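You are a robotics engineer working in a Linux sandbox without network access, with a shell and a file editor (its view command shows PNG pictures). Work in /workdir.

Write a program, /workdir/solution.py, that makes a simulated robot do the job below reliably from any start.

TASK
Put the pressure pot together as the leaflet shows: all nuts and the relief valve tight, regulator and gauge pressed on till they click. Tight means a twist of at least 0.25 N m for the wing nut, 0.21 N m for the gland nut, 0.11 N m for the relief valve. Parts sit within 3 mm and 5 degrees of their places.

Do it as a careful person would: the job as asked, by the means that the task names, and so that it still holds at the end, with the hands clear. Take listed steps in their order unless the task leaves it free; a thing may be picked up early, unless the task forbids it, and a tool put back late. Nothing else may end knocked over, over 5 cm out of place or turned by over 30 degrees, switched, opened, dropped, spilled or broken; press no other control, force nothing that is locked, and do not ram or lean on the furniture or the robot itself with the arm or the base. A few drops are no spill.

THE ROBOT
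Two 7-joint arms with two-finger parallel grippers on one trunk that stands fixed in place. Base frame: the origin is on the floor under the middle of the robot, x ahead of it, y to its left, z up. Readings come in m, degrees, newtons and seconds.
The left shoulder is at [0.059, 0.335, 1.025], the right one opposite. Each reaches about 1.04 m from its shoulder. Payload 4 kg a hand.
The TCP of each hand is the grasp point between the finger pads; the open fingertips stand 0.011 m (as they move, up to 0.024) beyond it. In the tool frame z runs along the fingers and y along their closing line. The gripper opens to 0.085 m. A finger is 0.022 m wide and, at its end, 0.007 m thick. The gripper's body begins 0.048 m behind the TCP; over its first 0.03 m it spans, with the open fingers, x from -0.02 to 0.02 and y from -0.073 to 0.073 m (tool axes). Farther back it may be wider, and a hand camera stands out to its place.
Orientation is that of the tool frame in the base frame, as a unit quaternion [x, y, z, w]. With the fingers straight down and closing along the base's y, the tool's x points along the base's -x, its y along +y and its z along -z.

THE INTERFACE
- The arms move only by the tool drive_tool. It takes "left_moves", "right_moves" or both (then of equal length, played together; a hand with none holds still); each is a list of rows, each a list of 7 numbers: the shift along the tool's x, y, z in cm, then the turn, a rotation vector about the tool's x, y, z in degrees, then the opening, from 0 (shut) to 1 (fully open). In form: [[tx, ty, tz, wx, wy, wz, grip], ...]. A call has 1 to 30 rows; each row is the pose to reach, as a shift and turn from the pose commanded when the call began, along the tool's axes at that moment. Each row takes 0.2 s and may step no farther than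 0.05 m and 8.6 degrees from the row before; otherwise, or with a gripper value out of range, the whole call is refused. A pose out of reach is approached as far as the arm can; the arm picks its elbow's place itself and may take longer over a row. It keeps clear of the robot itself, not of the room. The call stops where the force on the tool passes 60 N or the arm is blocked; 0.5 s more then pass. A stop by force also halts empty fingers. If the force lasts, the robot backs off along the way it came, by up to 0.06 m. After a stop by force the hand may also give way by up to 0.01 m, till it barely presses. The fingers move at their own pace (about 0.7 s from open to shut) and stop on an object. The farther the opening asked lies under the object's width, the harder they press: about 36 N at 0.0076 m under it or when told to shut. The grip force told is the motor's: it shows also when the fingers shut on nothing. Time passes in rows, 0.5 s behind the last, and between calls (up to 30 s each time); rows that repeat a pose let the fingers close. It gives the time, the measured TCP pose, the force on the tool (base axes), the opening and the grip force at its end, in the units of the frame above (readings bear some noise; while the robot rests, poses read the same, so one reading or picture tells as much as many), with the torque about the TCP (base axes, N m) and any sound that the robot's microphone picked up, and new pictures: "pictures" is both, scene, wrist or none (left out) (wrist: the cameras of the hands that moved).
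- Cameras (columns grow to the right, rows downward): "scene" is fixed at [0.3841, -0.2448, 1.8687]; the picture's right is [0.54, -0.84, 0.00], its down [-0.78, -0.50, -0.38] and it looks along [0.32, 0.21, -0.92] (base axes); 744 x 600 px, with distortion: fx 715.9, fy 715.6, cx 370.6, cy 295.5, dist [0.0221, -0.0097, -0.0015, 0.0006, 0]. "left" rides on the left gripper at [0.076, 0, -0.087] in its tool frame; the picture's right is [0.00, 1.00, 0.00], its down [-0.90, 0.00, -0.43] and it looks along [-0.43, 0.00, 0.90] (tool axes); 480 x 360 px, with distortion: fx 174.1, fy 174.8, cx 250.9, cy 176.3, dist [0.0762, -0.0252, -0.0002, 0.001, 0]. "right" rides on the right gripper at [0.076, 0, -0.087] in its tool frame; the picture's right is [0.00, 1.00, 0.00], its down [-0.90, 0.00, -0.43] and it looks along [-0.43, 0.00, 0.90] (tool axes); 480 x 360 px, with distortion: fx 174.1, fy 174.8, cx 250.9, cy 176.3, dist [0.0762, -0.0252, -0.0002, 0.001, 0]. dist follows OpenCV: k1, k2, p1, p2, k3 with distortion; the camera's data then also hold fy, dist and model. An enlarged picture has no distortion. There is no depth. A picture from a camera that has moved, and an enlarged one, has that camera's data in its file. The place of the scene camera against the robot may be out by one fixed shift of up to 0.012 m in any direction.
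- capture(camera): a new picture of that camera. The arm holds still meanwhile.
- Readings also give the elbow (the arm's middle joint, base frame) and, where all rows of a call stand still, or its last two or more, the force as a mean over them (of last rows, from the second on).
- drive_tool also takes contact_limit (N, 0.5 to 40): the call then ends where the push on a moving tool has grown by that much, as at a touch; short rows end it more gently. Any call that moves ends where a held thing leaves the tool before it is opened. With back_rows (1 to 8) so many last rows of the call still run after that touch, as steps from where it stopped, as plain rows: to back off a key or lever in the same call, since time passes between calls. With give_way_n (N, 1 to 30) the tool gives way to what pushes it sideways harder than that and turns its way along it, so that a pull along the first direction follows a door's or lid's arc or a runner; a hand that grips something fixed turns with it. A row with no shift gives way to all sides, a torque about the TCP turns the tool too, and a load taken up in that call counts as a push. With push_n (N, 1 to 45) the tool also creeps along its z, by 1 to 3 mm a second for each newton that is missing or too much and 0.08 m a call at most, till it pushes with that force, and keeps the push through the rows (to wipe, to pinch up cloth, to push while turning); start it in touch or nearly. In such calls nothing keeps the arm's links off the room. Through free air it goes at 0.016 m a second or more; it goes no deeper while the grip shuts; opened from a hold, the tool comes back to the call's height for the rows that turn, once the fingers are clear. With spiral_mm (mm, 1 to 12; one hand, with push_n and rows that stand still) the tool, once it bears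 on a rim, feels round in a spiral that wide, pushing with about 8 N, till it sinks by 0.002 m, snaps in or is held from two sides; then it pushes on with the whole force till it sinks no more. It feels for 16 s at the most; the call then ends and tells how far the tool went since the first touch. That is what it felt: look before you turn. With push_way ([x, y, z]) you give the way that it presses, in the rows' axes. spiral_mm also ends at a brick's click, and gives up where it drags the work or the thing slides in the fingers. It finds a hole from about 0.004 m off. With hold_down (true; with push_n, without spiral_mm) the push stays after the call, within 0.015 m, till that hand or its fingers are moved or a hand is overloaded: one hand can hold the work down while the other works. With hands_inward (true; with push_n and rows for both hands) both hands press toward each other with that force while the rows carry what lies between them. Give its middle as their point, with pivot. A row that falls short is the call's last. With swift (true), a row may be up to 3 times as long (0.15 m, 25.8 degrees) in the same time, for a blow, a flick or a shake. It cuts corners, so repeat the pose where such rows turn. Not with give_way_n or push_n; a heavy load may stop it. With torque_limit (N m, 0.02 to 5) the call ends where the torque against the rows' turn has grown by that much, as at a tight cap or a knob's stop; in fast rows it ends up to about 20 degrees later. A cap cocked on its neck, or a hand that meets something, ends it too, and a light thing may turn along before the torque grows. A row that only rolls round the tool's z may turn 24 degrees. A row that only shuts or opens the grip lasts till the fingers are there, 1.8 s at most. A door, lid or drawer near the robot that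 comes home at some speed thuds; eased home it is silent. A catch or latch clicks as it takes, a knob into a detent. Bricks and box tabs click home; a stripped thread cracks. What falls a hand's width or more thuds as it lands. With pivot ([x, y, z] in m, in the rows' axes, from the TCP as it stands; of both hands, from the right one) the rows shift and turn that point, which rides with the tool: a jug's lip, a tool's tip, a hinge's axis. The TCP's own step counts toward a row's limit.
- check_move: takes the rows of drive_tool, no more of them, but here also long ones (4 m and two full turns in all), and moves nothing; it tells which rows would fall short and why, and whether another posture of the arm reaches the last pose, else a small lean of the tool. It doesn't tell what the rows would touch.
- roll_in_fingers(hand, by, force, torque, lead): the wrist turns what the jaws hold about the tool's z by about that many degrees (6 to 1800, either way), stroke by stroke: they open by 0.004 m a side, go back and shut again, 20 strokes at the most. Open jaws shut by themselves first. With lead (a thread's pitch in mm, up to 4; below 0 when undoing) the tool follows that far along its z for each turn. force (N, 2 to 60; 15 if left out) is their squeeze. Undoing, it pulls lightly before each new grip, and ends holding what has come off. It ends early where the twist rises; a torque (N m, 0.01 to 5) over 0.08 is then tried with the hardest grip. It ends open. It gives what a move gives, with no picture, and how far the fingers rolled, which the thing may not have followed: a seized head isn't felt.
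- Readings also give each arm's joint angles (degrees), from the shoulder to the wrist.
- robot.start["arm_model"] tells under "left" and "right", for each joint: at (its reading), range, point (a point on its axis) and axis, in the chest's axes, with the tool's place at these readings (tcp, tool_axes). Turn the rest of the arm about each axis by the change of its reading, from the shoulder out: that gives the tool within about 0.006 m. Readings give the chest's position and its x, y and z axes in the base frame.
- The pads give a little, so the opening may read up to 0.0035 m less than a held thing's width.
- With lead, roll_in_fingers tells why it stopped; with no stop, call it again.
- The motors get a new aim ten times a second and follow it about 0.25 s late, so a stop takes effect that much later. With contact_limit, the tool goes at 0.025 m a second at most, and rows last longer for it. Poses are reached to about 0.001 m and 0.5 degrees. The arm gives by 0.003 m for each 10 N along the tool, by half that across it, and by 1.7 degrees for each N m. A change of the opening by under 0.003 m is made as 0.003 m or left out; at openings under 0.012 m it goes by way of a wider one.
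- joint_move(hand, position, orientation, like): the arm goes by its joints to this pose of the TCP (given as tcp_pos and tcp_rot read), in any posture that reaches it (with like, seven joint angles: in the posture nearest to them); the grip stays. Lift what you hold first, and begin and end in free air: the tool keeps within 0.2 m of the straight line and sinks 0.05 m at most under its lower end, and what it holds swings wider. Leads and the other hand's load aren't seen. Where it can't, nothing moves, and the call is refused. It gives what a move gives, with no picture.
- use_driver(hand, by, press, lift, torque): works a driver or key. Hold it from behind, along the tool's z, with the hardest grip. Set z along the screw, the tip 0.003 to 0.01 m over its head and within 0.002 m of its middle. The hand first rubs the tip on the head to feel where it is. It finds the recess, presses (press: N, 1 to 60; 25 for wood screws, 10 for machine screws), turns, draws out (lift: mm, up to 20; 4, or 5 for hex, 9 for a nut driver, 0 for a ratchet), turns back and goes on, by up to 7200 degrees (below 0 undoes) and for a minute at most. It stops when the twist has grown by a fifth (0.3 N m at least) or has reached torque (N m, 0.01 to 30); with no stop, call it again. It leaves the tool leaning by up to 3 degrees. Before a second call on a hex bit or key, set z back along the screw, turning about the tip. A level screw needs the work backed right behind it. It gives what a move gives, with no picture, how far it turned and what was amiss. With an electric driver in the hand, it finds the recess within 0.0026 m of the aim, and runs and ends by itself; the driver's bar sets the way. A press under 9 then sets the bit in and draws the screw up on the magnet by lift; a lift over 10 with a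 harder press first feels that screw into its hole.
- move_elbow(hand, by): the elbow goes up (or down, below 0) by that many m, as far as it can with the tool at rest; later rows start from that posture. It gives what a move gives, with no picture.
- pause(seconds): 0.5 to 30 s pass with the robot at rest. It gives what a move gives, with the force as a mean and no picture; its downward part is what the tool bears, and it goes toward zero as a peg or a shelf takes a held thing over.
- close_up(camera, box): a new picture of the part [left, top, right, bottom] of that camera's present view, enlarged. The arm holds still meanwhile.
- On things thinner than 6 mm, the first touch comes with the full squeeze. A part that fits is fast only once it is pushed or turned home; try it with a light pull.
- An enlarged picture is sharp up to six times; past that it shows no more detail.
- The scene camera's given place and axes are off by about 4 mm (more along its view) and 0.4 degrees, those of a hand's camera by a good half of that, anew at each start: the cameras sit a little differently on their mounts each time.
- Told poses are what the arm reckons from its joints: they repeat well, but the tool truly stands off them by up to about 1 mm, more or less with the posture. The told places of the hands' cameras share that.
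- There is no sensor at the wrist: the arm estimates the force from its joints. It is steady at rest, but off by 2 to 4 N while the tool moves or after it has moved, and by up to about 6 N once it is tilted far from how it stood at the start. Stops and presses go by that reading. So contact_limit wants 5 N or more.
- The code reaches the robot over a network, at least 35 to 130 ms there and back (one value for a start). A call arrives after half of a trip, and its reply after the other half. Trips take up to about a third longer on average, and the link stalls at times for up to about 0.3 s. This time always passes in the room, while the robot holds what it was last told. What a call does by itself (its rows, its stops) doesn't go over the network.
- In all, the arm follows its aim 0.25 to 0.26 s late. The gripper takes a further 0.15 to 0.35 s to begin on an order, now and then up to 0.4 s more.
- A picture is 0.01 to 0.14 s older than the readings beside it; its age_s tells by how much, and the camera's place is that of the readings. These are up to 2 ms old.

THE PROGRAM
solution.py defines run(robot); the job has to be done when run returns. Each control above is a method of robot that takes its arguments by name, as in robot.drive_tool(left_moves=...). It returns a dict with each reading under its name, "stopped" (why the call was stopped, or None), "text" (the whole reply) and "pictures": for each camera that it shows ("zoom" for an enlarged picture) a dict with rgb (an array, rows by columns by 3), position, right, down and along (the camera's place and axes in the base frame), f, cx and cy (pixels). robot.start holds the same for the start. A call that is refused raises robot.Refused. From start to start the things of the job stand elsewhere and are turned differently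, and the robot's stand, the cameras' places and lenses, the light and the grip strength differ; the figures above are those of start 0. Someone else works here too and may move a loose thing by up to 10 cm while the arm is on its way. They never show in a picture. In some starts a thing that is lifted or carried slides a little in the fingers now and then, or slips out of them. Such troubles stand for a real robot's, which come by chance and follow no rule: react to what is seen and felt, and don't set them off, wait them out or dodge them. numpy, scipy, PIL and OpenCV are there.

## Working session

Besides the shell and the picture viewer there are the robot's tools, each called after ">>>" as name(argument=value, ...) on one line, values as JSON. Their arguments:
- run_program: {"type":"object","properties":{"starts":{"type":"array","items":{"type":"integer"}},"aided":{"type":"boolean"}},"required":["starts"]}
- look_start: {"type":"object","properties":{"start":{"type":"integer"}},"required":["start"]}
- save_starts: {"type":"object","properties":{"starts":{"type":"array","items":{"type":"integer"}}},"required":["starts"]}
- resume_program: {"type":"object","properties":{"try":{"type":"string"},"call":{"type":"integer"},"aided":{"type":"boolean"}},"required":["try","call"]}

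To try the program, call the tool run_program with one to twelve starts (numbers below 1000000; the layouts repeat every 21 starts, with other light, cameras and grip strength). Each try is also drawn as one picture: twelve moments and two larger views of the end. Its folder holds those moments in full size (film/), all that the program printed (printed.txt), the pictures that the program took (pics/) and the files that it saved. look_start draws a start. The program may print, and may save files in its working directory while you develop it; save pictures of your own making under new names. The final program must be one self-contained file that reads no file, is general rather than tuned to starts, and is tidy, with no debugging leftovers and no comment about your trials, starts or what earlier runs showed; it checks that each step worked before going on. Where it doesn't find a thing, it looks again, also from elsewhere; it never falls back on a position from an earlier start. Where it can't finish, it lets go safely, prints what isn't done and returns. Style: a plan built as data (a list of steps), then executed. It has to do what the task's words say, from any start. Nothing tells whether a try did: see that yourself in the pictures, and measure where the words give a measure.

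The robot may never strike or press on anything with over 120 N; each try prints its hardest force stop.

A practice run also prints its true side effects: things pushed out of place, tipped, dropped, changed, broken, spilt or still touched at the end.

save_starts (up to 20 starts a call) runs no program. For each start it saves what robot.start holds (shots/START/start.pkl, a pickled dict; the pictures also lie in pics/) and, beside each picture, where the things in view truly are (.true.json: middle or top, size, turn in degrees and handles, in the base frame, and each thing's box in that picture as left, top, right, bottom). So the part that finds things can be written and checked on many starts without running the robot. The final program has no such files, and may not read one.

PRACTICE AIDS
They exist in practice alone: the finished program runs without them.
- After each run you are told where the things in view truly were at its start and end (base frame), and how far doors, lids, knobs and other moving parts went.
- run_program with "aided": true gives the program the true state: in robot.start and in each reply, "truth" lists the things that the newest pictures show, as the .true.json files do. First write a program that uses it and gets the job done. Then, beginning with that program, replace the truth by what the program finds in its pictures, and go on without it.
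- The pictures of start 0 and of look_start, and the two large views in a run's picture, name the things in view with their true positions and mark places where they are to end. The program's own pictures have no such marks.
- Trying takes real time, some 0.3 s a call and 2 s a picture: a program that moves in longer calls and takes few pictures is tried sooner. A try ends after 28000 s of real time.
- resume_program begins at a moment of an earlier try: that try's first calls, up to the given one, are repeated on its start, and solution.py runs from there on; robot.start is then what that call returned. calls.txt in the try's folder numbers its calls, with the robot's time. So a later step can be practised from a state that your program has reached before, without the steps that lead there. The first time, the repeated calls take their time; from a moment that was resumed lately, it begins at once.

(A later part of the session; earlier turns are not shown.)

```bash
cd /workdir; cat src/30_vision* src/40_hand*
```

```text
# ---------------------------------------------------------------- finding parts in pictures

def place_of_camera(picture):
    u, _, vt = np.linalg.svd(np.array([picture[k] for k in ("right", "down", "along")]))
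    return Pose(picture["position"], (u @ vt).T)


class View:
    """A picture from a camera at the place `told`, which `mount` corrects (shift, turn; own axes).
    `hidden(points, eye)` tells which points something covers."""

    def __init__(self, picture, told, mount, hidden):
        self.told = told
        self.remount(mount)
        self.f = np.array([picture["f"], picture.get("fy", picture["f"])])
        self.centre = np.array([picture["cx"], picture["cy"]])
        self.dist = picture.get("dist")
        self.hidden = hidden
        self.rgb = picture["rgb"]
        r, g, b = np.moveaxis(self.rgb.astype(np.float32), 2, 0)
        self.cues = [np.log(r + g + b + 40) / 2, (r - g) / (r + g + 30), (b - r) / (b + r + 30), (g - b) / (g + b + 30)]
        self.size = np.array(r.shape[::-1])

    def pictures_of(self, cue):
        return [self.cues[0], self.cues[1], self.cues[3]] if cue == ANY[0] else [self.cues[int(cue)]]

    def remount(self, mount):
        self.mount = mount
        self.camera = self.told @ Pose(mount[:3], Rotation.from_rotvec(mount[3:]).as_matrix())
        self.eye = self.camera.p

    def project(self, points):
        q = (points - self.eye) @ self.camera.R
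        xy = q[..., :2] / np.maximum(q[..., 2:], 1e-3)
        if self.dist is not None:
            k1, k2, p1, p2, _ = self.dist
            x, y = xy[..., 0], xy[..., 1]
            rr = np.minimum(x * x + y * y, 3.5)
            radial = 1 + k1 * rr + k2 * rr * rr
            xy = np.stack([x * radial + 2 * p1 * x * y + p2 * (rr + 2 * x * x),
                           y * radial + p1 * (rr + 2 * y * y) + 2 * p2 * x * y], -1)
        return xy * self.f + self.centre

    def shows(self, points, margin=3):
        uv = self.project(points)
        return np.all((uv > margin) & (uv < self.size - 1 - margin), -1)

    def pixel(self, point):
        """The width of a pixel at that point."""
        return float((point - self.eye) @ self.camera.R[:, 2] / self.f[0])


def behind(solids, points, eye, slack):
    """Which points are covered by upright cylinders, grown by `slack`."""
    x, y, r, z0, z1 = solids.T[:, :, None]
    ray = eye - points
    rise = np.where(np.abs(ray[:, 2]) < 1e-9, 1e-9, ray[:, 2])
    a, b = (z0 - slack - points[:, 2]) / rise, (z1 + slack - points[:, 2]) / rise
    first, last = np.maximum(np.minimum(a, b), 0), np.minimum(np.maximum(a, b), 1)
    dx, dy = points[:, 0] - x, points[:, 1] - y
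    t = np.clip(-(dx * ray[:, 0] + dy * ray[:, 1]) / (ray[:, 0] ** 2 + ray[:, 1] ** 2 + 1e-12), first, last)
    return np.any((first < last) & (np.hypot(dx + t * ray[:, 0], dy + t * ray[:, 1]) < r + slack), 0)


def facing(edges, solids, eye):
    """Those edges that a part shows to an eye, both in the part's own frame."""
    toward_eye = np.sum(unit(eye - edges[:, :3]) * edges[:, 6:9], 1)
    edges = edges[(edges[:, 11] == ALL) | (edges[:, 11] * toward_eye > 0)]
    return edges[~behind(solids, edges[:, :3], eye, -0.7 * MM)]


def contour(eye, look, *profile):
    """The outline of a turned body: where its surface turns away from that eye."""
    corners = np.array([(0, profile[0][1]), *profile, (0, profile[-1][1])], float)
    normals, sight = unit(np.diff(corners, axis=0)[:, ::-1] * [1, -1]), eye / MM
    for (r, z), pair in zip(corners[1:-1], zip(normals, normals[1:])):
        rim = ring(z, r, look)
        below, above = (rim[:, 6:9] * out + UP * up for out, up in pair)
        rim[:, 6:9] = unit(below + above)
        yield rim[np.sum(below * (eye - rim[:, :3]), 1) * np.sum(above * (eye - rim[:, :3]), 1) < 0]
    for (r0, z0), (r1, z1), (out, up) in zip(corners[1:-2], corners[2:-1], normals[1:-1]):
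        cosine = (r0 - up / out * (sight[2] - z0)) / max(flat(sight), 1)
        for s in (1, -1) if abs(cosine) < 0.9 else ():
            side = toward(heading(sight) + s * np.degrees(np.arccos(cosine)))
            yield line(side * r0 + UP * z0, side * r1 + UP * z1, side * out + UP * up, look, n=int(np.sqrt(10 * (z1 - z0))))


def all_edges(shape, eye):
    rows = [shape.body] + ([] if shape.marks is None else [shape.marks])
    rows += [edges for profile in shape.profiles for edges in contour(eye, *profile)]
    for x, y, r, z0, z1, look in shape.flanks:
        sight = (eye / MM - [x, y, 0]) * [1, 1, 0]
        for s in (1, -1) if flat(sight) > 2 * r else ():
            out = toward(heading(sight) + s * np.degrees(np.arccos(r / flat(sight))))
            rows.append(line(out * r + [x, y, z0], out * r + [x, y, z1], out, look, n=int(4 + (z1 - z0) / 3)))
    return np.vstack(rows)


def seen_edges(view, shape, pose):
    """The edges of a part at that pose that lie in the picture and aren't covered."""
    eye = pose.inverse()(view.eye)
    edges = facing(all_edges(shape, eye), shape.solids, eye)
    points = pose(edges[:, :3])
    return edges[view.shows(points) & ~view.hidden(points, view.eye)]


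def steps_across(view, edges, pose, reach):
    """How sharply each edge's cue steps, up to `reach` pixels to both sides of where it should lie.
    Gives the pixels, their normals, the offsets tried and the steps (edges by offsets)."""
    uv = view.project(pose(edges[:, :3]))
    along = unit(view.project(pose(edges[:, :3] + 1e-4 * edges[:, 3:6])) - uv)
    normal = along[:, ::-1] * [1, -1]
    normal *= np.sign(np.sum(normal * (view.project(pose(edges[:, :3] + 1e-4 * edges[:, 6:9])) - uv), 1))[:, None]
    offsets = np.arange(-np.ceil(reach) - 3, np.ceil(reach) + 3.1, 0.5)
    at = uv[:, None, None] + offsets[:, None, None] * normal[:, None, None] \
        + np.array([-1.5, 0, 1.5])[:, None] * along[:, None, None]
    step = np.zeros((len(edges), len(offsets)))
    for cue in np.unique(edges[:, 9]):
        own = edges[:, 9] == cue
        profiles = [map_coordinates(picture, [at[own, ..., 1], at[own, ..., 0]], order=1, mode="nearest").mean(2)
                    for picture in view.pictures_of(cue)]
        steps = -2 * gaussian_filter1d(np.array(profiles), 1.5, axis=2, order=1)
        step[own] = np.linalg.norm(steps, axis=0) if cue == ANY[0] else steps[0] * edges[own, 10:11]
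    return uv, normal, offsets[5:-5], step[:, 5:-5]


FAINT = 0.012        # the step per pixel of a cue below which an edge hardly counts


def stencil(view, shape, pose, step):
    """A part's edges, cast from the eye onto levels of a grid round its middle: rows of
    (level, cue, column, row, the outward direction's x and y, sign)."""
    eye = pose.inverse()(view.eye)
    edges = facing(all_edges(shape.plain, eye), shape.solids, eye)
    edges = edges[::1 + len(edges) // 70 * (pose.tilt > 1)]
    points = pose(edges[:, :3])
    rays = (points - view.eye) / (points - view.eye)[:, 2:]
    levels = np.rint(points[:, 2] / (2 * step))
    cells = (points + rays * (levels * 2 * step - points[:, 2])[:, None] - pose(shape.middle)) / step
    along, outward = (way - rays * way[:, 2:] for way in (edges[:, 3:6] @ pose.R.T, edges[:, 6:9] @ pose.R.T))
    normals = unit(np.cross(along, UP))
    normals *= np.sign(np.sum(normals * outward, 1))[:, None]
    return np.column_stack([levels, edges[:, 9], np.rint(cells[:, :2]), normals[:, :2], edges[:, 10]])


def scan(view, shape, poses, radius, count=1):
    """The likeliest of these poses, each shifted sideways by up to `radius`, as (score, pose).
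    In all of them the part's middle is over the same spot."""
    middle = poses[0](shape.middle)
    step = max(view.pixel(poses[0](UP * shape.height)), radius / 150, shape.radius / 60, 1.8 * MM * bool(shape.profiles))
    stencils = [stencil(view, shape, pose, step) for pose in poses]
    n, rim = int(np.ceil(radius / step)), int(np.abs(np.vstack(stencils)[:, 2:4]).max(initial=0))
    span = np.arange(-n - rim, n + rim + 1) * step
    ground = np.stack([*np.meshgrid(span, span), np.zeros((len(span),) * 2)], -1) + middle * [1, 1, 0]
    blur = max(0.6, 0.5 * step / view.pixel(poses[0].p))

    @lru_cache(maxsize=None)
    def slopes(level, cue):
        """Where a level shows, and how the cue falls off there (for any cue: as doubled angles)."""
        points = ground + UP * level * 2 * step
        uv, coarse = view.project(points).astype(np.float32), points[::4, ::4]
        covered = view.hidden(coarse.reshape(-1, 3), view.eye).reshape(coarse.shape[:2])
        valid = view.shows(points) & ~np.kron(covered, np.ones((4, 4), bool))[:len(span), :len(span)]
        plans = [cv2.remap(cv2.GaussianBlur(picture, (0, 0), blur), uv[..., 0], uv[..., 1], cv2.INTER_LINEAR,
                           borderMode=cv2.BORDER_REPLICATE) for picture in view.pictures_of(cue)]
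        gx, gy = (np.array([cv2.Sobel(plan, -1, *way) / -8 for plan in plans]) for way in ((1, 0), (0, 1)))
        weight = valid / (np.sum(gx * gx + gy * gy, 0) + FAINT ** 2)
        if cue == ANY[0]:
            return valid, np.sum(gx * gx - gy * gy, 0) * weight, np.sum(2 * gx * gy, 0) * weight
        return valid, gx[0] * np.sqrt(weight), gy[0] * np.sqrt(weight)

    score, which = np.full((2 * n + 1,) * 2, -1, np.float32), np.zeros((2 * n + 1,) * 2, int)
    for index, edges in enumerate(stencils):
        total, shown = np.zeros((2, *score.shape), np.float32)
        for level, cue, col, row, nx, ny, sign in edges.tolist():
            col, row = int(col) + rim, int(row) + rim
            valid, a, b = (plan[row:row + 2 * n + 1, col:col + 2 * n + 1] for plan in slopes(level, cue))
            if sign:
                match = a * nx + b * ny
                total += match * np.abs(match) * sign
            else:
                total += a * (nx * nx - ny * ny) + b * (2 * nx * ny)
            shown += valid
        total /= np.maximum(shown, 0.45 * max(len(edges), 1))
        which[total > score], score = index, np.maximum(score, total)
    found = []
    for _ in range(count):
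        row, col = np.unravel_index(np.argmax(score), score.shape)
        found.append((float(score[row, col]), poses[which[row, col]].shifted(np.array([col - n, row - n, 0]) * step)))
        cv2.circle(score, (int(col), int(row)), int(shape.radius / step), -1, -1)
    return found


def likeliest(views, shape, poses, slack=1.5):
    """The one of these poses that the pictures bear out best. Edges that it hides count as open."""
    def support(view, pose):
        edges = seen_edges(view, shape, pose)
        if not len(edges):
            return 0.0
        _, _, offsets, step = steps_across(view, edges, pose, slack)
        step = np.maximum((step * np.exp(-0.25 * (offsets / slack) ** 2)).max(1), 0)
        return np.sum(step / (step + 3 * FAINT) - 0.25)
    return max(poses, key=lambda pose: sum(support(view, pose) for view in views))


def find_yaw(view, shape, pose, within=180.0):
    """That pose, turned about the part's axis as the picture has it."""
    if shape.marks is None:
        return pose
    step = np.clip(np.degrees(1.5 * view.pixel(pose.p) / np.hypot(*shape.marks[:, :2].T).max()), 1, 3)
    angles = np.arange(0, min(within, shape.period / 2) + step / 2, step)
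    stout = shape.solids / MM + np.outer(np.hypot(*shape.solids[:, :2].T) == 0, (0, 0, 2, 0, 0))
    return likeliest([view], Shape(shape.marks, stout), [pose.spun(s * a) for a in angles for s in (1, -1)])


@dataclass
class Sighting:
    pose: Pose
    quality: float       # the share of the expected edges that lie where they should


def edge_misses(view, edges, pose, reach, axes):
    """For each edge: how far (pixels) the picture has it off; how that changes as the part moves
    along and about `axes` and the camera on its mount; how clear it is; and a pixel's width."""
    points = pose(edges[:, :3])
    pixel = view.pixel(points.mean(0))
    pixels = max(2.0, reach / pixel)
    uv, normal, offsets, step = steps_across(view, edges, pose, pixels)
    crest = (step[:, 1:-1] >= step[:, :-2]) & (step[:, 1:-1] > step[:, 2:])
    i = 1 + np.argmax(step[:, 1:-1] * crest * np.exp(-0.5 * (offsets[1:-1] / pixels) ** 2), 1)
    k = np.arange(len(i))
    a, b, c = step[k, i - 1], step[k, i], step[k, i + 1]
    miss = offsets[i] + 0.25 * np.clip((a - c) / np.minimum(a - 2 * b + c, -1e-9), -1, 1)
    b = np.maximum(b, 0) * crest[k, i - 1]
    pull = np.stack([np.sum((view.project(points + 1e-6 * e) - uv) * normal, 1) / 1e-6 for e in np.eye(3)], 1)
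    slopes = np.hstack([pull @ axes, np.cross(points - pose.p, pull) @ axes,
                        -pull @ view.camera.R, -np.cross(points - view.eye, pull) @ view.camera.R])
    return miss, slopes, b * b / (b * b + FAINT ** 2), np.full(len(b), pixel)


def fit(views, shape, pose, play, axes=np.eye(3), reach=3 * MM, mount_play=None):
    """Refines a pose on the part's edges. `play` tells how far it may be off along and about
    `axes` (m and radians; 0 holds it). With `mount_play` it refines the views' mount as well."""
    play = np.r_[play, mount_play or np.zeros(6)]
    x, now, mount0 = np.zeros(12), pose, views[0].mount
    for share in (1, 0.7, 0.45, 0.3, 0.15, 0.1):
        seen = [(view, seen_edges(view, shape, now)) for view in views]
        count = sum(len(edges) for _, edges in seen)
        if count < 15:
            return Sighting(pose, 0.0)
        miss, slopes, clear, pixel = map(np.concatenate, zip(*(
            edge_misses(view, edges, now, share * reach, axes) for view, edges in seen if len(edges))))
        spread = np.maximum(0.7, max(0.15 * MM, 0.3 * share * reach) / pixel)
        slopes, left = slopes * play, miss
        for _ in range(4):
            weight = 0.16 * clear / (spread ** 2 + left ** 2)
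            stiffness = slopes.T @ (slopes * weight[:, None]) + np.eye(12)
            dx = np.linalg.solve(stiffness, slopes.T @ (weight * miss) - x)
            left = miss - slopes @ dx
        x = x + dx
        shift, swing, mount = np.split(x * play, (3, 6))
        now = Pose(pose.p + axes @ shift, Rotation.from_rotvec(axes @ swing).as_matrix() @ pose.R)
        for view in views if mount_play else []:
            view.remount(mount0 + mount)
    return Sighting(now, float(np.sum(clear * np.exp(-0.125 * (left / np.minimum(spread, 1.2)) ** 2)) / max(count, 30)))

# ---------------------------------------------------------------- the hands

SHOULDERS = {"left": np.array([0.059, 0.335, 1.025]), "right": np.array([0.059, -0.335, 1.025])}
WRIST, ARM = 0.3095, 0.733            # from the TCP back to the wrist; from the shoulder to the wrist at most
FULL = 0.085
POINTING_DOWN = np.diag([-1.0, 1.0, -1.0])
FINGERTIPS = np.array([0.011, 0.0075, 0.0])      # a corner of the shut fingers' tips
AROUND = np.array([toward(a) for a in range(0, 360, 30)])
CAMERA = Pose((0.076, 0, -0.087), [[0, -0.902, -0.431], [1, 0, 0], [0, -0.431, 0.902]])


def tool_axes(yaw, lean=0.0):
    """Fingers down, the camera trailing the heading `yaw`; with `lean` they point ahead along it."""
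    return turn(UP, yaw) @ turn((0, 1, 0), -lean) @ POINTING_DOWN


def tip_length(gap):
    """How far the fingertips stand beyond the TCP."""
    return np.sqrt(0.0568 ** 2 - (gap / 2 - 0.00535) ** 2) - 0.032


def hand_boxes(gap):
    """The hand as boxes (low corner, high corner) in the tool's frame."""
    g, t = gap / 2 / MM, tip_length(gap) / MM
    wide = 66 + g / 4.5
    side = [(-11, g, t - 38, 11, g + 7.5, t), (-11, g, t - 40, 11, g + 14, t - 6),
            (-15, g, t - 56, 15, g + 31, t - 40), (-19, 0, t - 72, 19, (g + 31 + wide) / 2, t - 56),
            (-20, 0, -95, 20, wide, t - 72)]
    boxes = side + [(x0, -y1, z0, x1, -y0, z1) for x0, y0, z0, x1, y1, z1 in side]
    boxes += [(-38, -38, -260, 38, 38, -99), (-55, -17, -122, -30, 17, -82), (64, -15, -117, 99, 15, -82),
              (35, -47, -175, 80, 47, -130)]
    return np.array(boxes).reshape(-1, 2, 3) * MM


@lru_cache
def hand_points(gap):
    """Points all over the hand, in the tool's frame."""
    points = []
    for low, high in hand_boxes(gap):
        pitch = 0.007 if high[2] > -0.09 else 0.016
        grid = np.stack(np.meshgrid(*[np.linspace(a, b, 2 + int((b - a) / pitch)) for a, b in zip(low, high)]), -1)
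        grid = grid.reshape(-1, 3)
        points.append(grid[np.any(np.isclose(grid, low) | np.isclose(grid, high), 1)])
    return np.vstack(points)


def behind_boxes(boxes, points, eye):
    ray = eye - points
    ray = np.where(np.abs(ray) < 1e-9, 1e-9, ray)
    a, b = (boxes[:, None, 0] - points) / ray, (boxes[:, None, 1] - points) / ray
    return np.any(np.maximum(np.minimum(a, b).max(2), 0) < np.minimum(np.maximum(a, b).min(2), 1), 0)


def reach_left(side, tool):
    """How much farther the arm could stretch at this pose."""
    return ARM - np.linalg.norm(tool((0, 0, -WRIST)) - SHOULDERS[side])


def swing_and_twist(R):
    """Splits tool axes into a lean (rotation vector) and the heading before it."""
    axis = np.cross(-UP, R[:, 2])
    swing = unit(axis) * np.arctan2(np.linalg.norm(axis), -R[2, 2])
    return swing, heading(-(Rotation.from_rotvec(-swing).as_matrix() @ R)[:, 0])


def bearing(side, point):
    return heading(point - SHOULDERS[side])


def spin(side, tool):
    """The wrist's roll, 0 to 360. Its last joint ends near 0, where the camera faces the shoulder."""
    return (swing_and_twist(tool.R)[1] - bearing(side, tool((0, 0, -WRIST)))) % 360


def spin_left(side, tool):
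    """How far the wrist could roll on, the shorter way, in degrees."""
    return 152 - abs(spin(side, tool) - 180)


def outline(shape, pose, margin=0.0):
    """Points round a part, for a picture to take in."""
    return pose(np.vstack([AROUND * (r + margin) + [x, y, z] for x, y, r, z0, z1 in shape.solids for z in (z0, z1)]))


class Trouble(Exception):
    """A step didn't go as it should."""


@dataclass
class Load:
    part: "Part"
    pose: Pose           # in the tool's frame
    gap: float           # of the fingers as they took it
    quality: float = 0   # of its last sighting in the fingers


class Hand:
    def __init__(self, robot, side):
        self.robot, self.side = robot, side
        self.reply = robot.start
        self.opening = FULL
        self.aim, self.landings = self.pose, 3      # where the present command brings the tool
        self.at_rest, self.landed = True, False
        self.lens = robot.start["pictures"][side]
        self.camera = self.pose.inverse() @ place_of_camera(self.lens)
        self.mount = np.zeros(6)
        self.load = None

    def read(self, name):
        return np.array(self.reply[f"{self.side}_{name}"])

    @property
    def pose(self):
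        return Pose(self.read("tcp_pos"), Rotation.from_quat(self.read("tcp_rot")).as_matrix())

    @property
    def gap(self):
        return float(self.read("finger_gap"))

    @property
    def heard_click(self):
        return bool(re.search(r"heard:.*(snap|click)", self.reply["text"]))

    @property
    def lost_load(self):
        return self.load is not None and self.gap < self.opening + 0.8 * MM

    def drive(self, poses, held=False, **options):
        """One call through these poses of the tool; True if nothing stopped it. A tool that is `held`
        by the work stands off its command, so its readings then say nothing about that."""
        rows = [[*(100 * step.p), *Rotation.from_matrix(step.R).as_rotvec(degrees=True), self.opening / FULL]
                for step in (self.aim.inverse() @ pose for pose in poses)]
        try:
            self.reply = self.robot.drive_tool(**{f"{self.side}_moves": np.array(rows).tolist()}, **options)
        except self.robot.Refused as refusal:
            raise Trouble(f"a move was refused: {refusal}") from refusal
        going = not self.reply["stopped"]
        self.at_rest, self.landed = False, going and not held
        self.aim, self.landings = (poses[-1], self.landings) if going else (self.pose, 0)
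        if self.landed and self.astray:
            self.rest()
        return going

    @property
    def astray(self):
        off = self.aim.inverse() @ self.pose
        return np.linalg.norm(off.p) > 1.6 * MM or Rotation.from_matrix(off.R).magnitude() > 0.012

    def rest(self):
        """Lets the arm come to rest, and learns from where it lands what its command amounts to."""
        if not self.at_rest:
            self.reply, self.at_rest = self.robot.pause(seconds=0.5), True
            if self.landed:
                self.landings = 1 if self.astray else min(self.landings + 1, 4)
                off = self.aim.inverse() @ self.pose
                self.aim @= Pose(off.p / self.landings,
                                 Rotation.from_rotvec(Rotation.from_matrix(off.R).as_rotvec() / self.landings).as_matrix())

    def path(self, goal, pace):
        """Poses on the straight way to `goal`, rolling the way round that the wrist allows."""
        start = self.aim
        (swing0, yaw0), (swing1, yaw1) = swing_and_twist(start.R), swing_and_twist(goal.R)
        spin0 = 180 + self.read("joint angles")[6] * (1 if self.side == "right" else -1)
        spin0 += wrap(spin(self.side, start) - spin0)
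        roll = wrap(yaw1 - yaw0)
        if abs(roll) > 12:
            roll += 360 * round((spin(self.side, goal) - spin0 - roll) / 360)
        angle = abs(roll) + np.degrees(np.linalg.norm(swing1 - swing0))
        rows = max(np.linalg.norm(goal.p - start.p) / pace, angle / 8)
        t = np.linspace(0, 1, int(np.ceil(max(rows, 1))) + 1)[1:]
        if rows > 2:
            t = np.r_[t[0] / 3, t[:-1], 1 - t[0] / 3, 1]
        return [Pose(start.p + s * (goal.p - start.p),
                     Rotation.from_rotvec(swing0 + s * (swing1 - swing0)).as_matrix() @ tool_axes(yaw0 + s * roll))
                for s in t]

    def follow(self, poses, **options):
        return all(self.drive(poses[i:i + 21], **options) for i in range(0, len(poses), 21))

    def move(self, goal, pace=0.035, **options):
        """Goes straight to `goal`, `pace` m a row; True if nothing stopped it."""
        return self.follow(self.path(goal, pace), **options)

    def go(self, goal, pace=0.035):
        """A move through free air."""
        if not self.move(goal, pace):
            self.check_hold()
            raise Trouble("the hand was stopped on its way")

    def check_hold(self):
        if self.lost_load:
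            raise Trouble(f"the {self.load.part.kind} slipped out of the fingers")

    def shift(self, by, **options):
        return self.move(self.aim.shifted(by), **options)

    def set_fingers(self, opening):
        self.opening = min(opening, FULL)
        self.drive([self.aim], held=True)

    def touch(self, goal, force=7):
        """Feels its way to `goal`, and eases off where something holds it up."""
        if self.drive(self.path(goal, 0.035), held=True, contact_limit=force) and self.pose.p[2] > goal.p[2] + 1.5 * MM:
            self.drive([goal.at_height(self.pose.p[2] - 0.5 * MM)], held=True)

    def twist(self, axis, degrees, pitch=0.0, **options):
        """Turns clockwise about an upright axis, sinking along a thread of that pitch. Gives how far it came."""
        start = self.aim
        poses = [start.swung(turn(UP, -angle), axis).shifted(-UP * pitch * angle / 360)
                 for angle in np.linspace(0, degrees, int(np.ceil(abs(degrees) / 8)) + 1)[1:]]
        return degrees if self.drive(poses, held=True, **options) else (start.yaw - self.aim.yaw + 20) % 360 - 20

    def cover(self, with_load):
        """A test for what the fingers and their load now hide."""
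        back, load = self.pose.inverse(), self.load if with_load else None
        boxes = hand_boxes(self.gap)[:10] + np.array([-1, 1])[:, None] * 1.2 * MM

        def hidden(points, eye):
            points, eye = back(points), back(eye)
            covered = behind_boxes(boxes, points, eye)
            if load:
                inside = load.pose.inverse()
                covered |= behind(load.part.shape.solids, inside(points), inside(eye), 1.5 * MM)
            return covered
        return hidden

    def look(self, points, others, past_load=True):
        """An enlarged picture that takes in these points. `others` tests for what other things hide."""
        self.rest()
        camera, fingers = self.pose @ self.camera, self.cover(past_load)
        q = camera.inverse()(points)
        size = np.array(self.lens["rgb"].shape[1::-1])
        uv = np.clip(q[:, :2] / np.maximum(q[:, 2:], 0.01) * self.lens["f"] + [self.lens["cx"], self.lens["cy"]], 0, size)
        half = size / 2 * np.clip(np.max((np.ptp(uv, axis=0) + 12) / size), 1 / 6, 0.98)
        middle = np.clip((uv.min(0) + uv.max(0)) / 2, half, size - half)
        box = [int(round(c)) for c in (*(middle - half), *(middle + half))]
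        picture = self.robot.close_up(camera=self.side, box=box)["pictures"]["zoom"]
        return View(picture, camera, self.mount, lambda at, eye: fingers(at, eye) | others(at, eye))
```

```bash
cd /workdir; cat src/50_plan* src/60_bench*
```

```text
# ---------------------------------------------------------------- the plan

@dataclass(frozen=True)
class Grip:
    """How a part is taken. Lengths are in mm."""
    width: float                 # between the pads
    tips: float                  # the fingertips' height above the part's underside
    waist: float                 # the height at which it is taken when it leans or lies
    room: float = 5              # beside each pad on the way down
    squeeze: float = 99          # how far under its width the fingers are told to go
    wall: float = 0              # the radius of the wall, for a ring or a cup that is taken by it
    yaws: tuple = None           # the tool's headings on the part that suit; any if None
    leans: tuple = (0, 10, 20, 30, 40, 50)


@dataclass(frozen=True)
class Thread:
    pitch: float                 # mm
    stroke: float                # degrees
    step: float                  # degrees between two looks, near the end
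    swing: float                 # mm: how wide the fingers open to go back
    free: float                  # the turns that it takes at least
    most: float                  # and at most, till it is tight
    winged: bool = False         # once it is tight, wings force the fingers apart; else the fingers slip on it


@dataclass(frozen=True)
class Step:
    """One part to fit. Lengths are in mm in the pot's frame, heights those of the part's underside."""
    kind: str
    way: str                     # the Job method that fits it
    at: tuple                    # where it sits
    mouth: float                 # the height at which it meets what guides it
    short: float = 0             # how far above its seat it is let go, or comes to rest by itself
    keyed: bool = False          # whether it has to face as the pot does
    thread: Thread = None


GRIPS = {
    "liner": Grip(3, 73, 84, room=12, wall=60),
    "gasket": Grip(10.5, -1, 2, room=7, squeeze=6, wall=71),
    "lid": Grip(26, 8, 18),
    "washer": Grip(22, -1.5, 2, squeeze=4),
    "wing nut": Grip(17, 3.5, 7, yaws=(90, 270), leans=(0,)),
    "tube": Grip(12, 130, 141, room=7),
    "gland nut": Grip(31, 4, 8, leans=(0,)),
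    "valve": Grip(20, 12, 14, leans=(0,)),
    "regulator": Grip(30, 22, 47, yaws=(60, 75, 90, 105, 120, 240, 255, 270, 285, 300)),
    "gauge": Grip(41, 22, 28),
}
WING_THREAD = Thread(pitch=1.25, stroke=180, step=15, swing=46, free=6.0, most=8.2, winged=True)
GLAND_THREAD = Thread(pitch=1.5, stroke=180, step=20, swing=38, free=2.75, most=4.4)
VALVE_THREAD = Thread(pitch=1.5, stroke=90, step=30, swing=26, free=3.75, most=5.3)
SAFE_TWIST = 0.45                # N m: more than any thread needs
SEATED = 3.2 * MM                # a part that is seen no higher than this over its seat is down on it

PLAN = [
    Step("liner", "drop_in", (0, 0, 5), mouth=102, short=25),
    Step("gasket", "lay_round", (0, 0, 100), mouth=104, short=2.8),
    Step("lid", "set_down", (0, 0, LID_SEAT), mouth=125.5, keyed=True),
    *[Step("washer", "drop_in", (*at, 110), mouth=125.5, short=2.5) for at in STUDS],
    *[Step("wing nut", "screw_on", (*at, 113.6), mouth=125.5, short=8.6, thread=WING_THREAD) for at in STUDS],
    Step("tube", "set_down", (0, 0, 16), mouth=138),
    Step("gland nut", "screw_on", (0, 0, 131), mouth=168, short=4.6, thread=GLAND_THREAD),
    Step("valve", "screw_on", (*VALVE_PORT, 118), mouth=127.5, short=6, thread=VALVE_THREAD),
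    Step("gauge", "press_on", (*GAUGE_PORT, 118), mouth=131, short=2, keyed=True),
    Step("regulator", "press_on", (*REGULATOR_PORT, 118), mouth=131, short=2, keyed=True),
]


# ---------------------------------------------------------------- what stands on the bench

FRONT = 0.495                                        # the bench's edge
LEVELS = {"pot": (0,), "closed pot": (0,), "liner": (0,), "lid": (0,), "gasket": (12, 0), "washer": (16, 8, 0)}
ON_BOARD = (8, 0)                                    # mm over the bench at which the parts can rest
DECKS = {"pot": 102, "closed pot": LID_SEAT + 6}     # and on the pot
TILTS = {"liner": (90,), "gasket": (7, 15, 25), "lid": (7, 15, 25), "washer": (20, 40), "wing nut": (25,), "tube": (60, 88)}
ANY_TILT = (22, 45, 68, 90)                          # degrees at which they can lean or lie
UPRIGHT = 6                                          # degrees of tilt that don't count


@dataclass(eq=False)
class Part:
    kind: str
    pose: Pose = None            # where it was last seen
    missing: bool = True         # whether it has to be looked for
    home: Pose = None            # where it stood at first
    seat: Pose = None            # where it sits in the pot's frame, once it is fitted

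    @property
    def shape(self):
        return SHAPES[self.kind]

    @property
    def big(self):
        return self.shape.radius > 0.05

    @property
    def levels(self):
        return BENCH + np.array(LEVELS.get(self.kind, ON_BOARD)) * MM

    @property
    def tilts(self):
        return TILTS.get(self.kind, ANY_TILT)

    @property
    def leeway(self):
        """How far off a first glimpse of it may be."""
        return 0.045 if self.kind == "tube" else 0.018

    def resting(self, spot, R):
        """Its pose at rest over a spot, with these axes."""
        return Pose(spot - [*(R @ self.shape.middle)[:2], outline(self.shape, Pose(R=R))[:, 2].min()], R)

    def fallen(self, spot, tilts):
        """The poses in which it may lean or lie over a spot."""
        poses = []
        for tilt in tilts:
            tilted = self.resting(np.zeros(3), turn((0, 1, 0), tilt))
            count = 1 if tilt == 0 else 8 + int(2 * np.pi * self.shape.extent * np.sin(np.radians(tilt)) / (4 * MM))
            poses += [Pose.upright(spot, yaw) @ tilted for yaw in np.arange(count) * 360 / count]
        return poses


def cylinders(shape, pose):
    """Upright cylinders (x, y, r, z0, z1) that hold a part at that pose."""
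    pieces = [(x, y, r, a, b) for x, y, r, z0, z1 in shape.solids
              for cuts in [np.linspace(z0, z1, 2 + int((z1 - z0) * flat(pose.R[:, 2]) / r))] for a, b in zip(cuts, cuts[1:])]
    x, y, r, z0, z1 = np.transpose(pieces)
    low, high = pose(np.column_stack([x, y, z0])), pose(np.column_stack([x, y, z1]))
    rim = r * flat(pose.R[:, 2])
    return np.column_stack([(low + high)[:, :2] / 2, r + np.hypot(*(high - low)[:, :2].T) / 2,
                            np.minimum(low[:, 2], high[:, 2]) - rim, np.maximum(low[:, 2], high[:, 2]) + rim])


def clearance(points, obstacles):
    """The least distance from these points to upright cylinders; below 0 inside."""
    middle = points.mean(0)
    near = np.hypot(*(obstacles[:, :2] - middle[:2]).T) - obstacles[:, 2] < np.ptp(points[:, :2], axis=0).max() + 0.03
    if not near.any():
        return 0.03
    x, y, r, z0, z1 = obstacles[near].T[:, :, None]
    side = np.hypot(points[:, 0] - x, points[:, 1] - y) - r
    ends = np.maximum(z0 - points[:, 2], points[:, 2] - z1)
    return float(min(0.03, np.where((side > 0) & (ends > 0), np.hypot(side, ends), np.maximum(side, ends)).min()))


def grasp_on(grip, yaw, lean, side=1):
    """The tool's pose in the frame of a part that it grips."""
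    R = tool_axes(yaw, lean)
    depth = 7.0 if lean else 2.0                     # of the pad's point that comes to lie on the part's axis
    height = grip.tips + 11 * np.sin(np.radians(abs(lean))) + depth * np.cos(np.radians(lean))
    return Pose((UP * height + R[:, 1] * side * grip.wall) * MM - R[:, 2] * (tip_length(grip.width * MM) - depth * MM), R)


def headroom(tool):
    """How far the hand behind its fingers keeps over the bench's boards; below 0 also where it slants too much."""
    points = hand_points(FULL)
    return min(tool(points[points[:, 2] < -0.045])[:, 2].min() - BENCH - 0.022, (tool.tilt - 123) * MM)


def shunned(tool, failed):
    """What it counts against a tool's pose that its fingers closed the same way in grasps that failed."""
    return 25 * sum(int(abs(along) > 0.85) + int(along > 0.85) for along in (R[:, 1] @ tool.R[:, 1] for R in failed))


class Bench:
    """Where the things are, and where the hands have room among them."""

    def __init__(self):
        self.pot = Part("pot")
        self.parts = [Part(step.kind) for step in PLAN]
        self.stands = np.zeros((0, 5))               # what holds the tube
        self.boards = np.zeros((0, 5))               # what the other parts wait on

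    def note_homes(self):
        for part in self.parts:
            part.home = part.pose
        self.stands = np.array([[*part.home.p[:2], 0.035, 0, BENCH + 0.045] for part in self.parts if part.kind == "tube"])
        self.boards = np.array([[*part.home.p[:2], part.shape.radius + 0.035, 0, BENCH + 0.022]
                                for part in self.parts if part.levels[0] > BENCH])

    @property
    def deck(self):
        """The middle of the pot's top."""
        return self.pot.pose.at_height(BENCH + DECKS[self.pot.kind] * MM).p

    def on_pot(self, part):
        return part.pose.p[2] > BENCH + 0.08

    def place_of(self, part):
        return self.pot.pose @ part.seat if part.seat else part.pose

    def solids(self, *but, sure=False):
        """All things but these, as upright cylinders; if `sure`, only those whose place is known."""
        things = [part for part in [self.pot] + self.parts if part not in but and self.place_of(part)
                  and not (sure and (self.pot if part.seat else part).missing)]
        return np.vstack([np.zeros((0, 5))] + [cylinders(part.shape, self.place_of(part)) for part in things])

    def obstacles(self, but=None):
        """Everything but one part, as cylinders that reach down to the bench."""
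        return np.vstack([self.stands, self.solids(but)]) * [1, 1, 1, 0, 1]

    def cover(self, *but):
        """A test for what all things but these hide."""
        solids = self.solids(*but, sure=True)
        return lambda points, eye: behind(solids, points + 2.5 * MM * unit(eye - points), eye, 0.5 * MM)

    def viewer(self, part):
        """A test for the share of a part that shows to the camera of a tool."""
        hidden = self.cover(part)
        points = self.place_of(part)(AROUND * part.shape.radius + part.shape.middle)
        return lambda tool: 1 - hidden(points, (tool @ CAMERA).p).mean()

    def vantages(self, side, part, tool, overhead):
        """That pose of a tool at several rolls, those first that show the part best, if asked from `overhead`."""
        shows = self.viewer(part)
        tools = [tool] + [tool.spun(roll) for roll in (45, -45, 90, -90, 135, -135, 180)]
        if overhead:
            tools = [tool.shifted((self.place_of(part).p - (tool @ CAMERA).p) * [1, 1, 0]) for tool in tools]
            tools = [tool.at_height(max(tool.p[2], self.safe_height(tool, tool))) for tool in tools]
        return sorted(tools, key=lambda tool: -min(shows(tool), 0.9) * (min(spin_left(side, tool), reach_left(side, tool)) > 0))

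    def free_spot(self, side):
        """A place on the bare bench that this hand reaches."""
        taken = np.vstack([self.obstacles(), self.boards])
        spots = [np.array([x, y, BENCH]) for x in np.arange(FRONT + 0.06, 0.8, 0.01) for y in np.arange(-0.5, 0.5, 0.01)]
        return max(spots, key=lambda spot: min(
            (np.hypot(*(taken[:, :2] - spot[:2]).T) - taken[:, 2] - 0.5 * (taken[:, 4] - BENCH)).min(),
            0.07, 5 * reach_left(side, Pose(spot + UP * 0.22, POINTING_DOWN))) - 0.03 * flat(spot - self.pot.pose.p))

    def room_round(self, points, but):
        """How far these points keep from the other things on their way down."""
        obstacles = self.obstacles(but)
        return clearance(points, obstacles[obstacles[:, 4] > points[:, 2].min() + 0.5 * MM])

    def room_for(self, tool, gap, but):
        return self.room_round(tool(hand_points(gap)), but)

    def safe_height(self, start, goal, load=None):
        """The TCP's height at which the hand and its load clear all things between two poses."""
        below, around = 0.03, 0.105
        if load:
            shape = load.part.shape
            below = max(below, *(end.p[2] - cylinders(shape, end @ load.pose)[:, 3].min() for end in (start, goal)))
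            around = max(around, *(flat(end.R @ load.pose.p) + shape.radius + 0.02 for end in (start, goal)))
        things = self.obstacles(load and load.part)
        way = start.p[:2] + np.linspace(0, 1, 20)[:, None] * (goal.p - start.p)[:2]
        near = np.linalg.norm(way[:, None] - things[:, :2], axis=2).min(0) < things[:, 2] + around
        return max([BENCH + 0.045, *things[near, 4]]) + below + (0.03 if load and load.part.big else 0.018)

    def relief(self, but, margin):
        """The height of all things but one, grown by a margin all round, as a function of points."""
        def cell(points):
            return np.clip(np.rint((points[..., :2] + (0, 1)) / 0.004), 0, 499).astype(int)
        heights = np.full((500, 500), BENCH, np.float32)
        for thing in sorted(np.vstack([self.obstacles(but), self.boards]), key=lambda thing: thing[4]):
            cv2.circle(heights, cell(thing)[::-1].tolist(), int((thing[2] + margin) / 0.004) + 1, float(thing[4]), -1)
        return lambda points: heights[tuple(cell(points).T)] + margin

    def way_in(self, hand, goal):
        """Where, beside the pot and well away from the bench's edge, a hand can bring its load
        while keeping it low; None if that isn't lower than `goal`."""
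        load, pot = hand.load, self.pot.pose.p
        relief = self.relief(load.part, 0.022 if load.part.big else 0.012)
        body = np.vstack([hand_points(round(load.gap, 3))[::2], outline(load.part.shape, load.pose)])
        way, options = np.sign(hand.aim(load.pose.p)[1] - pot[1]), [(goal.p[2], None)]
        for azimuth, distance in product((40, 55, 70, 90), (0.125, 0.15, 0.175)):
            spot = pot + toward(way * azimuth) * (distance + load.part.shape.radius)
            via = goal.shifted(spot - goal(load.pose.p)).at_height(goal.p[2])
            if min(reach_left(hand.side, via), spin_left(hand.side, via)) > 0 and spot[0] < 0.76:
                passing = (tool.at_height(0)(body) for tool in [hand.aim] + hand.path(via.at_height(hand.aim.p[2]), 0.02))
                z = max(hand.aim.p[2], *((relief(points) - points[:, 2]).max() for points in passing))
                options.append((z + 0.1 * distance + 0.3 * max(FRONT + 0.19 - spot[0], 0), via.at_height(z)))
        return min(options, key=lambda option: option[0])[1]

    def spot_margin(self, spot, wanted):
        """How well the pot would stand there: in reach of upright hands, and clear of the other things."""
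        pot = Pose(spot, self.pot.pose.R)
        way = self.pot.pose.p + np.linspace(0.25, 1, 7)[:, None] * (spot - self.pot.pose.p)
        margins = [spot[0] - FRONT - 0.06]
        for step, part in zip(PLAN, self.parts):
            if not part.seat and part.pose and not self.on_pot(part):
                room = part.shape.radius + (0.095 if part.shape.height > 0.08 else 0.07)
                room = max(room, 0.118 if step.thread or part is wanted else 0.1)
                margins.append(np.hypot(*(way - part.pose.p)[:, :2].T).min() - room)
            if not part.seat and part.pose and step.thread:
                tools = [Pose(p, POINTING_DOWN) for p in (pot(np.array([*step.at[:2], step.mouth + 50]) * MM), part.pose.p + UP * 0.15)]
                margins.append(max(min(reach_left(side, tool) for tool in tools) for side in SHOULDERS))
        return min(margins)

    def best_spot(self, wanted=None):
        """The place for the pot that leaves most to spare, above all round a `wanted` part."""
        spots = [np.array([x, y, BENCH]) for x in np.arange(FRONT + 0.06, 0.66, 0.005) for y in np.arange(-0.12, 0.12, 0.004)]
        return max(spots, key=lambda spot: min(self.spot_margin(spot, wanted), 0.02) - 0.05 * abs(spot[1]) + 0.01 * spot[0])

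    def ease(self, side, load, goal):
        """How well a hand can hold its load at that pose, to take it up or to set it down."""
        tool = goal @ load.pose.inverse()
        room = self.room_for(tool.shifted(UP * 2.5 * MM), round(load.gap + 0.012, 3), load.part)
        margin = min(reach_left(side, tool.shifted(UP * 0.08)), spin_left(side, tool) * MM, headroom(tool), room, 0.006)
        return margin - 1e-5 * abs(spin(side, tool) - 180)

    def best_rest(self, side, load, now):
        """Where to set a load down that is now at that pose: upright if the hand can, else with its top toward the arm."""
        part = load.part
        spot = part.home.p if part.big or part.kind == "tube" else self.free_spot(side)
        goal = max((Pose.upright(spot, yaw) for yaw in range(0, 360, 15)), key=lambda goal: self.ease(side, load, goal))
        if headroom(goal @ load.pose.inverse()) > 0:
            return goal
        spot = self.free_spot(side)
        inward = bearing(side, spot) + 180 - heading(now.R[:, 2])
        return max((part.resting(spot, turn(UP, inward + yaw) @ now.R) for yaw in (0, 30, -30, 60, -60)),
                   key=lambda goal: min(self.ease(side, load, goal), 0.002))

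    def best_rescue(self, step, part, failed):
        """The room left by the best way to take up a part that leans or lies, that hand, and its pose on the part.
        It prefers a way in which the part can then be stood up, and shuns the tool axes that `failed`."""
        grip, options = GRIPS[part.kind], []
        floor, downhill = outline(part.shape, part.pose)[:, 2].min(), heading(-part.pose.R[2])
        yaws = grip.yaws if part.shape.period < 360 else downhill + np.arange(0, 360, 15)
        depth = min(grip.waist + 1.5, 9) * MM
        for yaw, lean, wall in product(yaws, range(-90, 91, 5), (1, -1) if grip.wall else (1,)):
            R = tool_axes(yaw, lean)
            tool = part.pose @ Pose((UP * grip.waist + R[:, 1] * wall * grip.wall) * MM - R[:, 2] * (tip_length(grip.width * MM) - depth), R)
            slant, slope = degrees_between(tool.R[:, 2], -UP), abs(tool.R[2, 1])
            if slant < 56 and slope < 0.5:
                rise = max(floor - 0.5 * MM - tool(hand_points((grip.width + 2 * grip.room) * MM))[:, 2].min(), 0)
                load = Load(part, tool.shifted(UP * rise).inverse() @ part.pose, grip.width * MM)
                stands = headroom(Pose(UP * BENCH) @ load.pose.inverse()) > 0
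                cost = 0.5 * (slant + abs(lean)) + 100 * slope + 3 * rise / MM + 80 * (not stands) + shunned(tool, failed)
                options += [(cost + 60 * flat(tool.p - SHOULDERS[side]), side, load) for side in SHOULDERS]
        best = (-1.0, None, None)
        for _, side, load in sorted(options, key=lambda option: option[0]):
            margin = self.ease(side, load, part.pose)
            if margin > best[0] + 0.5 * MM:
                best = margin, side, load.pose.inverse()
            if margin > 2 * MM:
                break
        return best

    def best_seat(self, step, side, load):
        """The pose at its seat (in the pot's frame) that suits the hand best, and the room that leaves."""
        grip, thread, options = GRIPS[step.kind], step.thread, []
        half = thread.stroke / 2 if thread else 0
        gap = (thread.swing if thread else grip.width + 7) * MM
        for yaw in (0,) if step.keyed else range(0, 360, 15):
            seat = Pose.upright(np.array(step.at) * MM, yaw)
            tool = self.pot.pose @ seat @ load.pose.inverse()
            high = tool.shifted(UP * (step.mouth - step.at[2] + 30) * MM)
            margin = min(reach_left(side, high), (spin_left(side, tool) - half) * MM)
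            if margin > 0:
                low = tool.shifted(UP * (0 if thread else step.short) * MM)
                margin = min(margin, *(self.room_for(low.turned(turn(UP, a)), gap, load.part)
                                       for a in np.linspace(-half, half, 1 + int(half / 15))))
            options.append((min(margin, 0.006) - 1e-5 * abs(spin(side, tool) - 180), margin, seat.turned(turn(UP, half))))
        return max(options, key=lambda option: option[0])[1:]

    def best_grasp(self, step, part, failed):
        """The room left by the best way to take and fit a part, that hand, and its pose on the part.
        It shuns the tool axes that `failed`."""
        grip, shows, options = GRIPS[step.kind], self.viewer(part), []
        leans = sorted({sign * lean for lean in grip.leans for sign in (1, -1)})
        for side, yaw, lean, wall in product(SHOULDERS, grip.yaws or range(0, 360, 15), leans, (1, -1) if grip.wall else (1,)):
            load = Load(part, grasp_on(grip, yaw, lean, wall).inverse(), grip.width * MM)
            tool = part.pose @ load.pose.inverse()
            high = tool.at_height(self.safe_height(tool.at_height(0).shifted(self.pot.pose.p - tool.p), tool, load))
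            reach = min(reach_left(side, high), reach_left(side, tool))
            if reach > 0.002 and spin_left(side, tool) > 0:
                cost = abs(lean) + 0.3 * max(lean, 0) + 0.03 * abs(spin(side, tool) - 180) - 100 * min(reach, 0.02) \
                    + 60 * flat(part.pose.p - SHOULDERS[side]) - 25 * shows(tool) + shunned(tool, failed)
                options.append((cost, side, load))
        best = (-1.0, None, None)
        for _, side, load in sorted(options, key=lambda option: option[0]):
            grasp = load.pose.inverse()
            tool = (part.pose @ grasp).shifted(UP * max(2 - grip.tips, 0) * MM)
            margin = self.room_for(tool, (grip.width + 2 * grip.room) * MM, part)
            if margin > best[0]:
                margin = min(margin, self.best_seat(step, side, load)[0])
            if margin > best[0] + 0.5 * MM:
                best = margin, side, grasp
            if margin > (0.5 if step.thread else 4) * MM:
                break
        top = outline(part.shape, part.pose.shifted(UP * 0.05))
        return min(best[0], self.room_round(top, part)), *best[1:]
```

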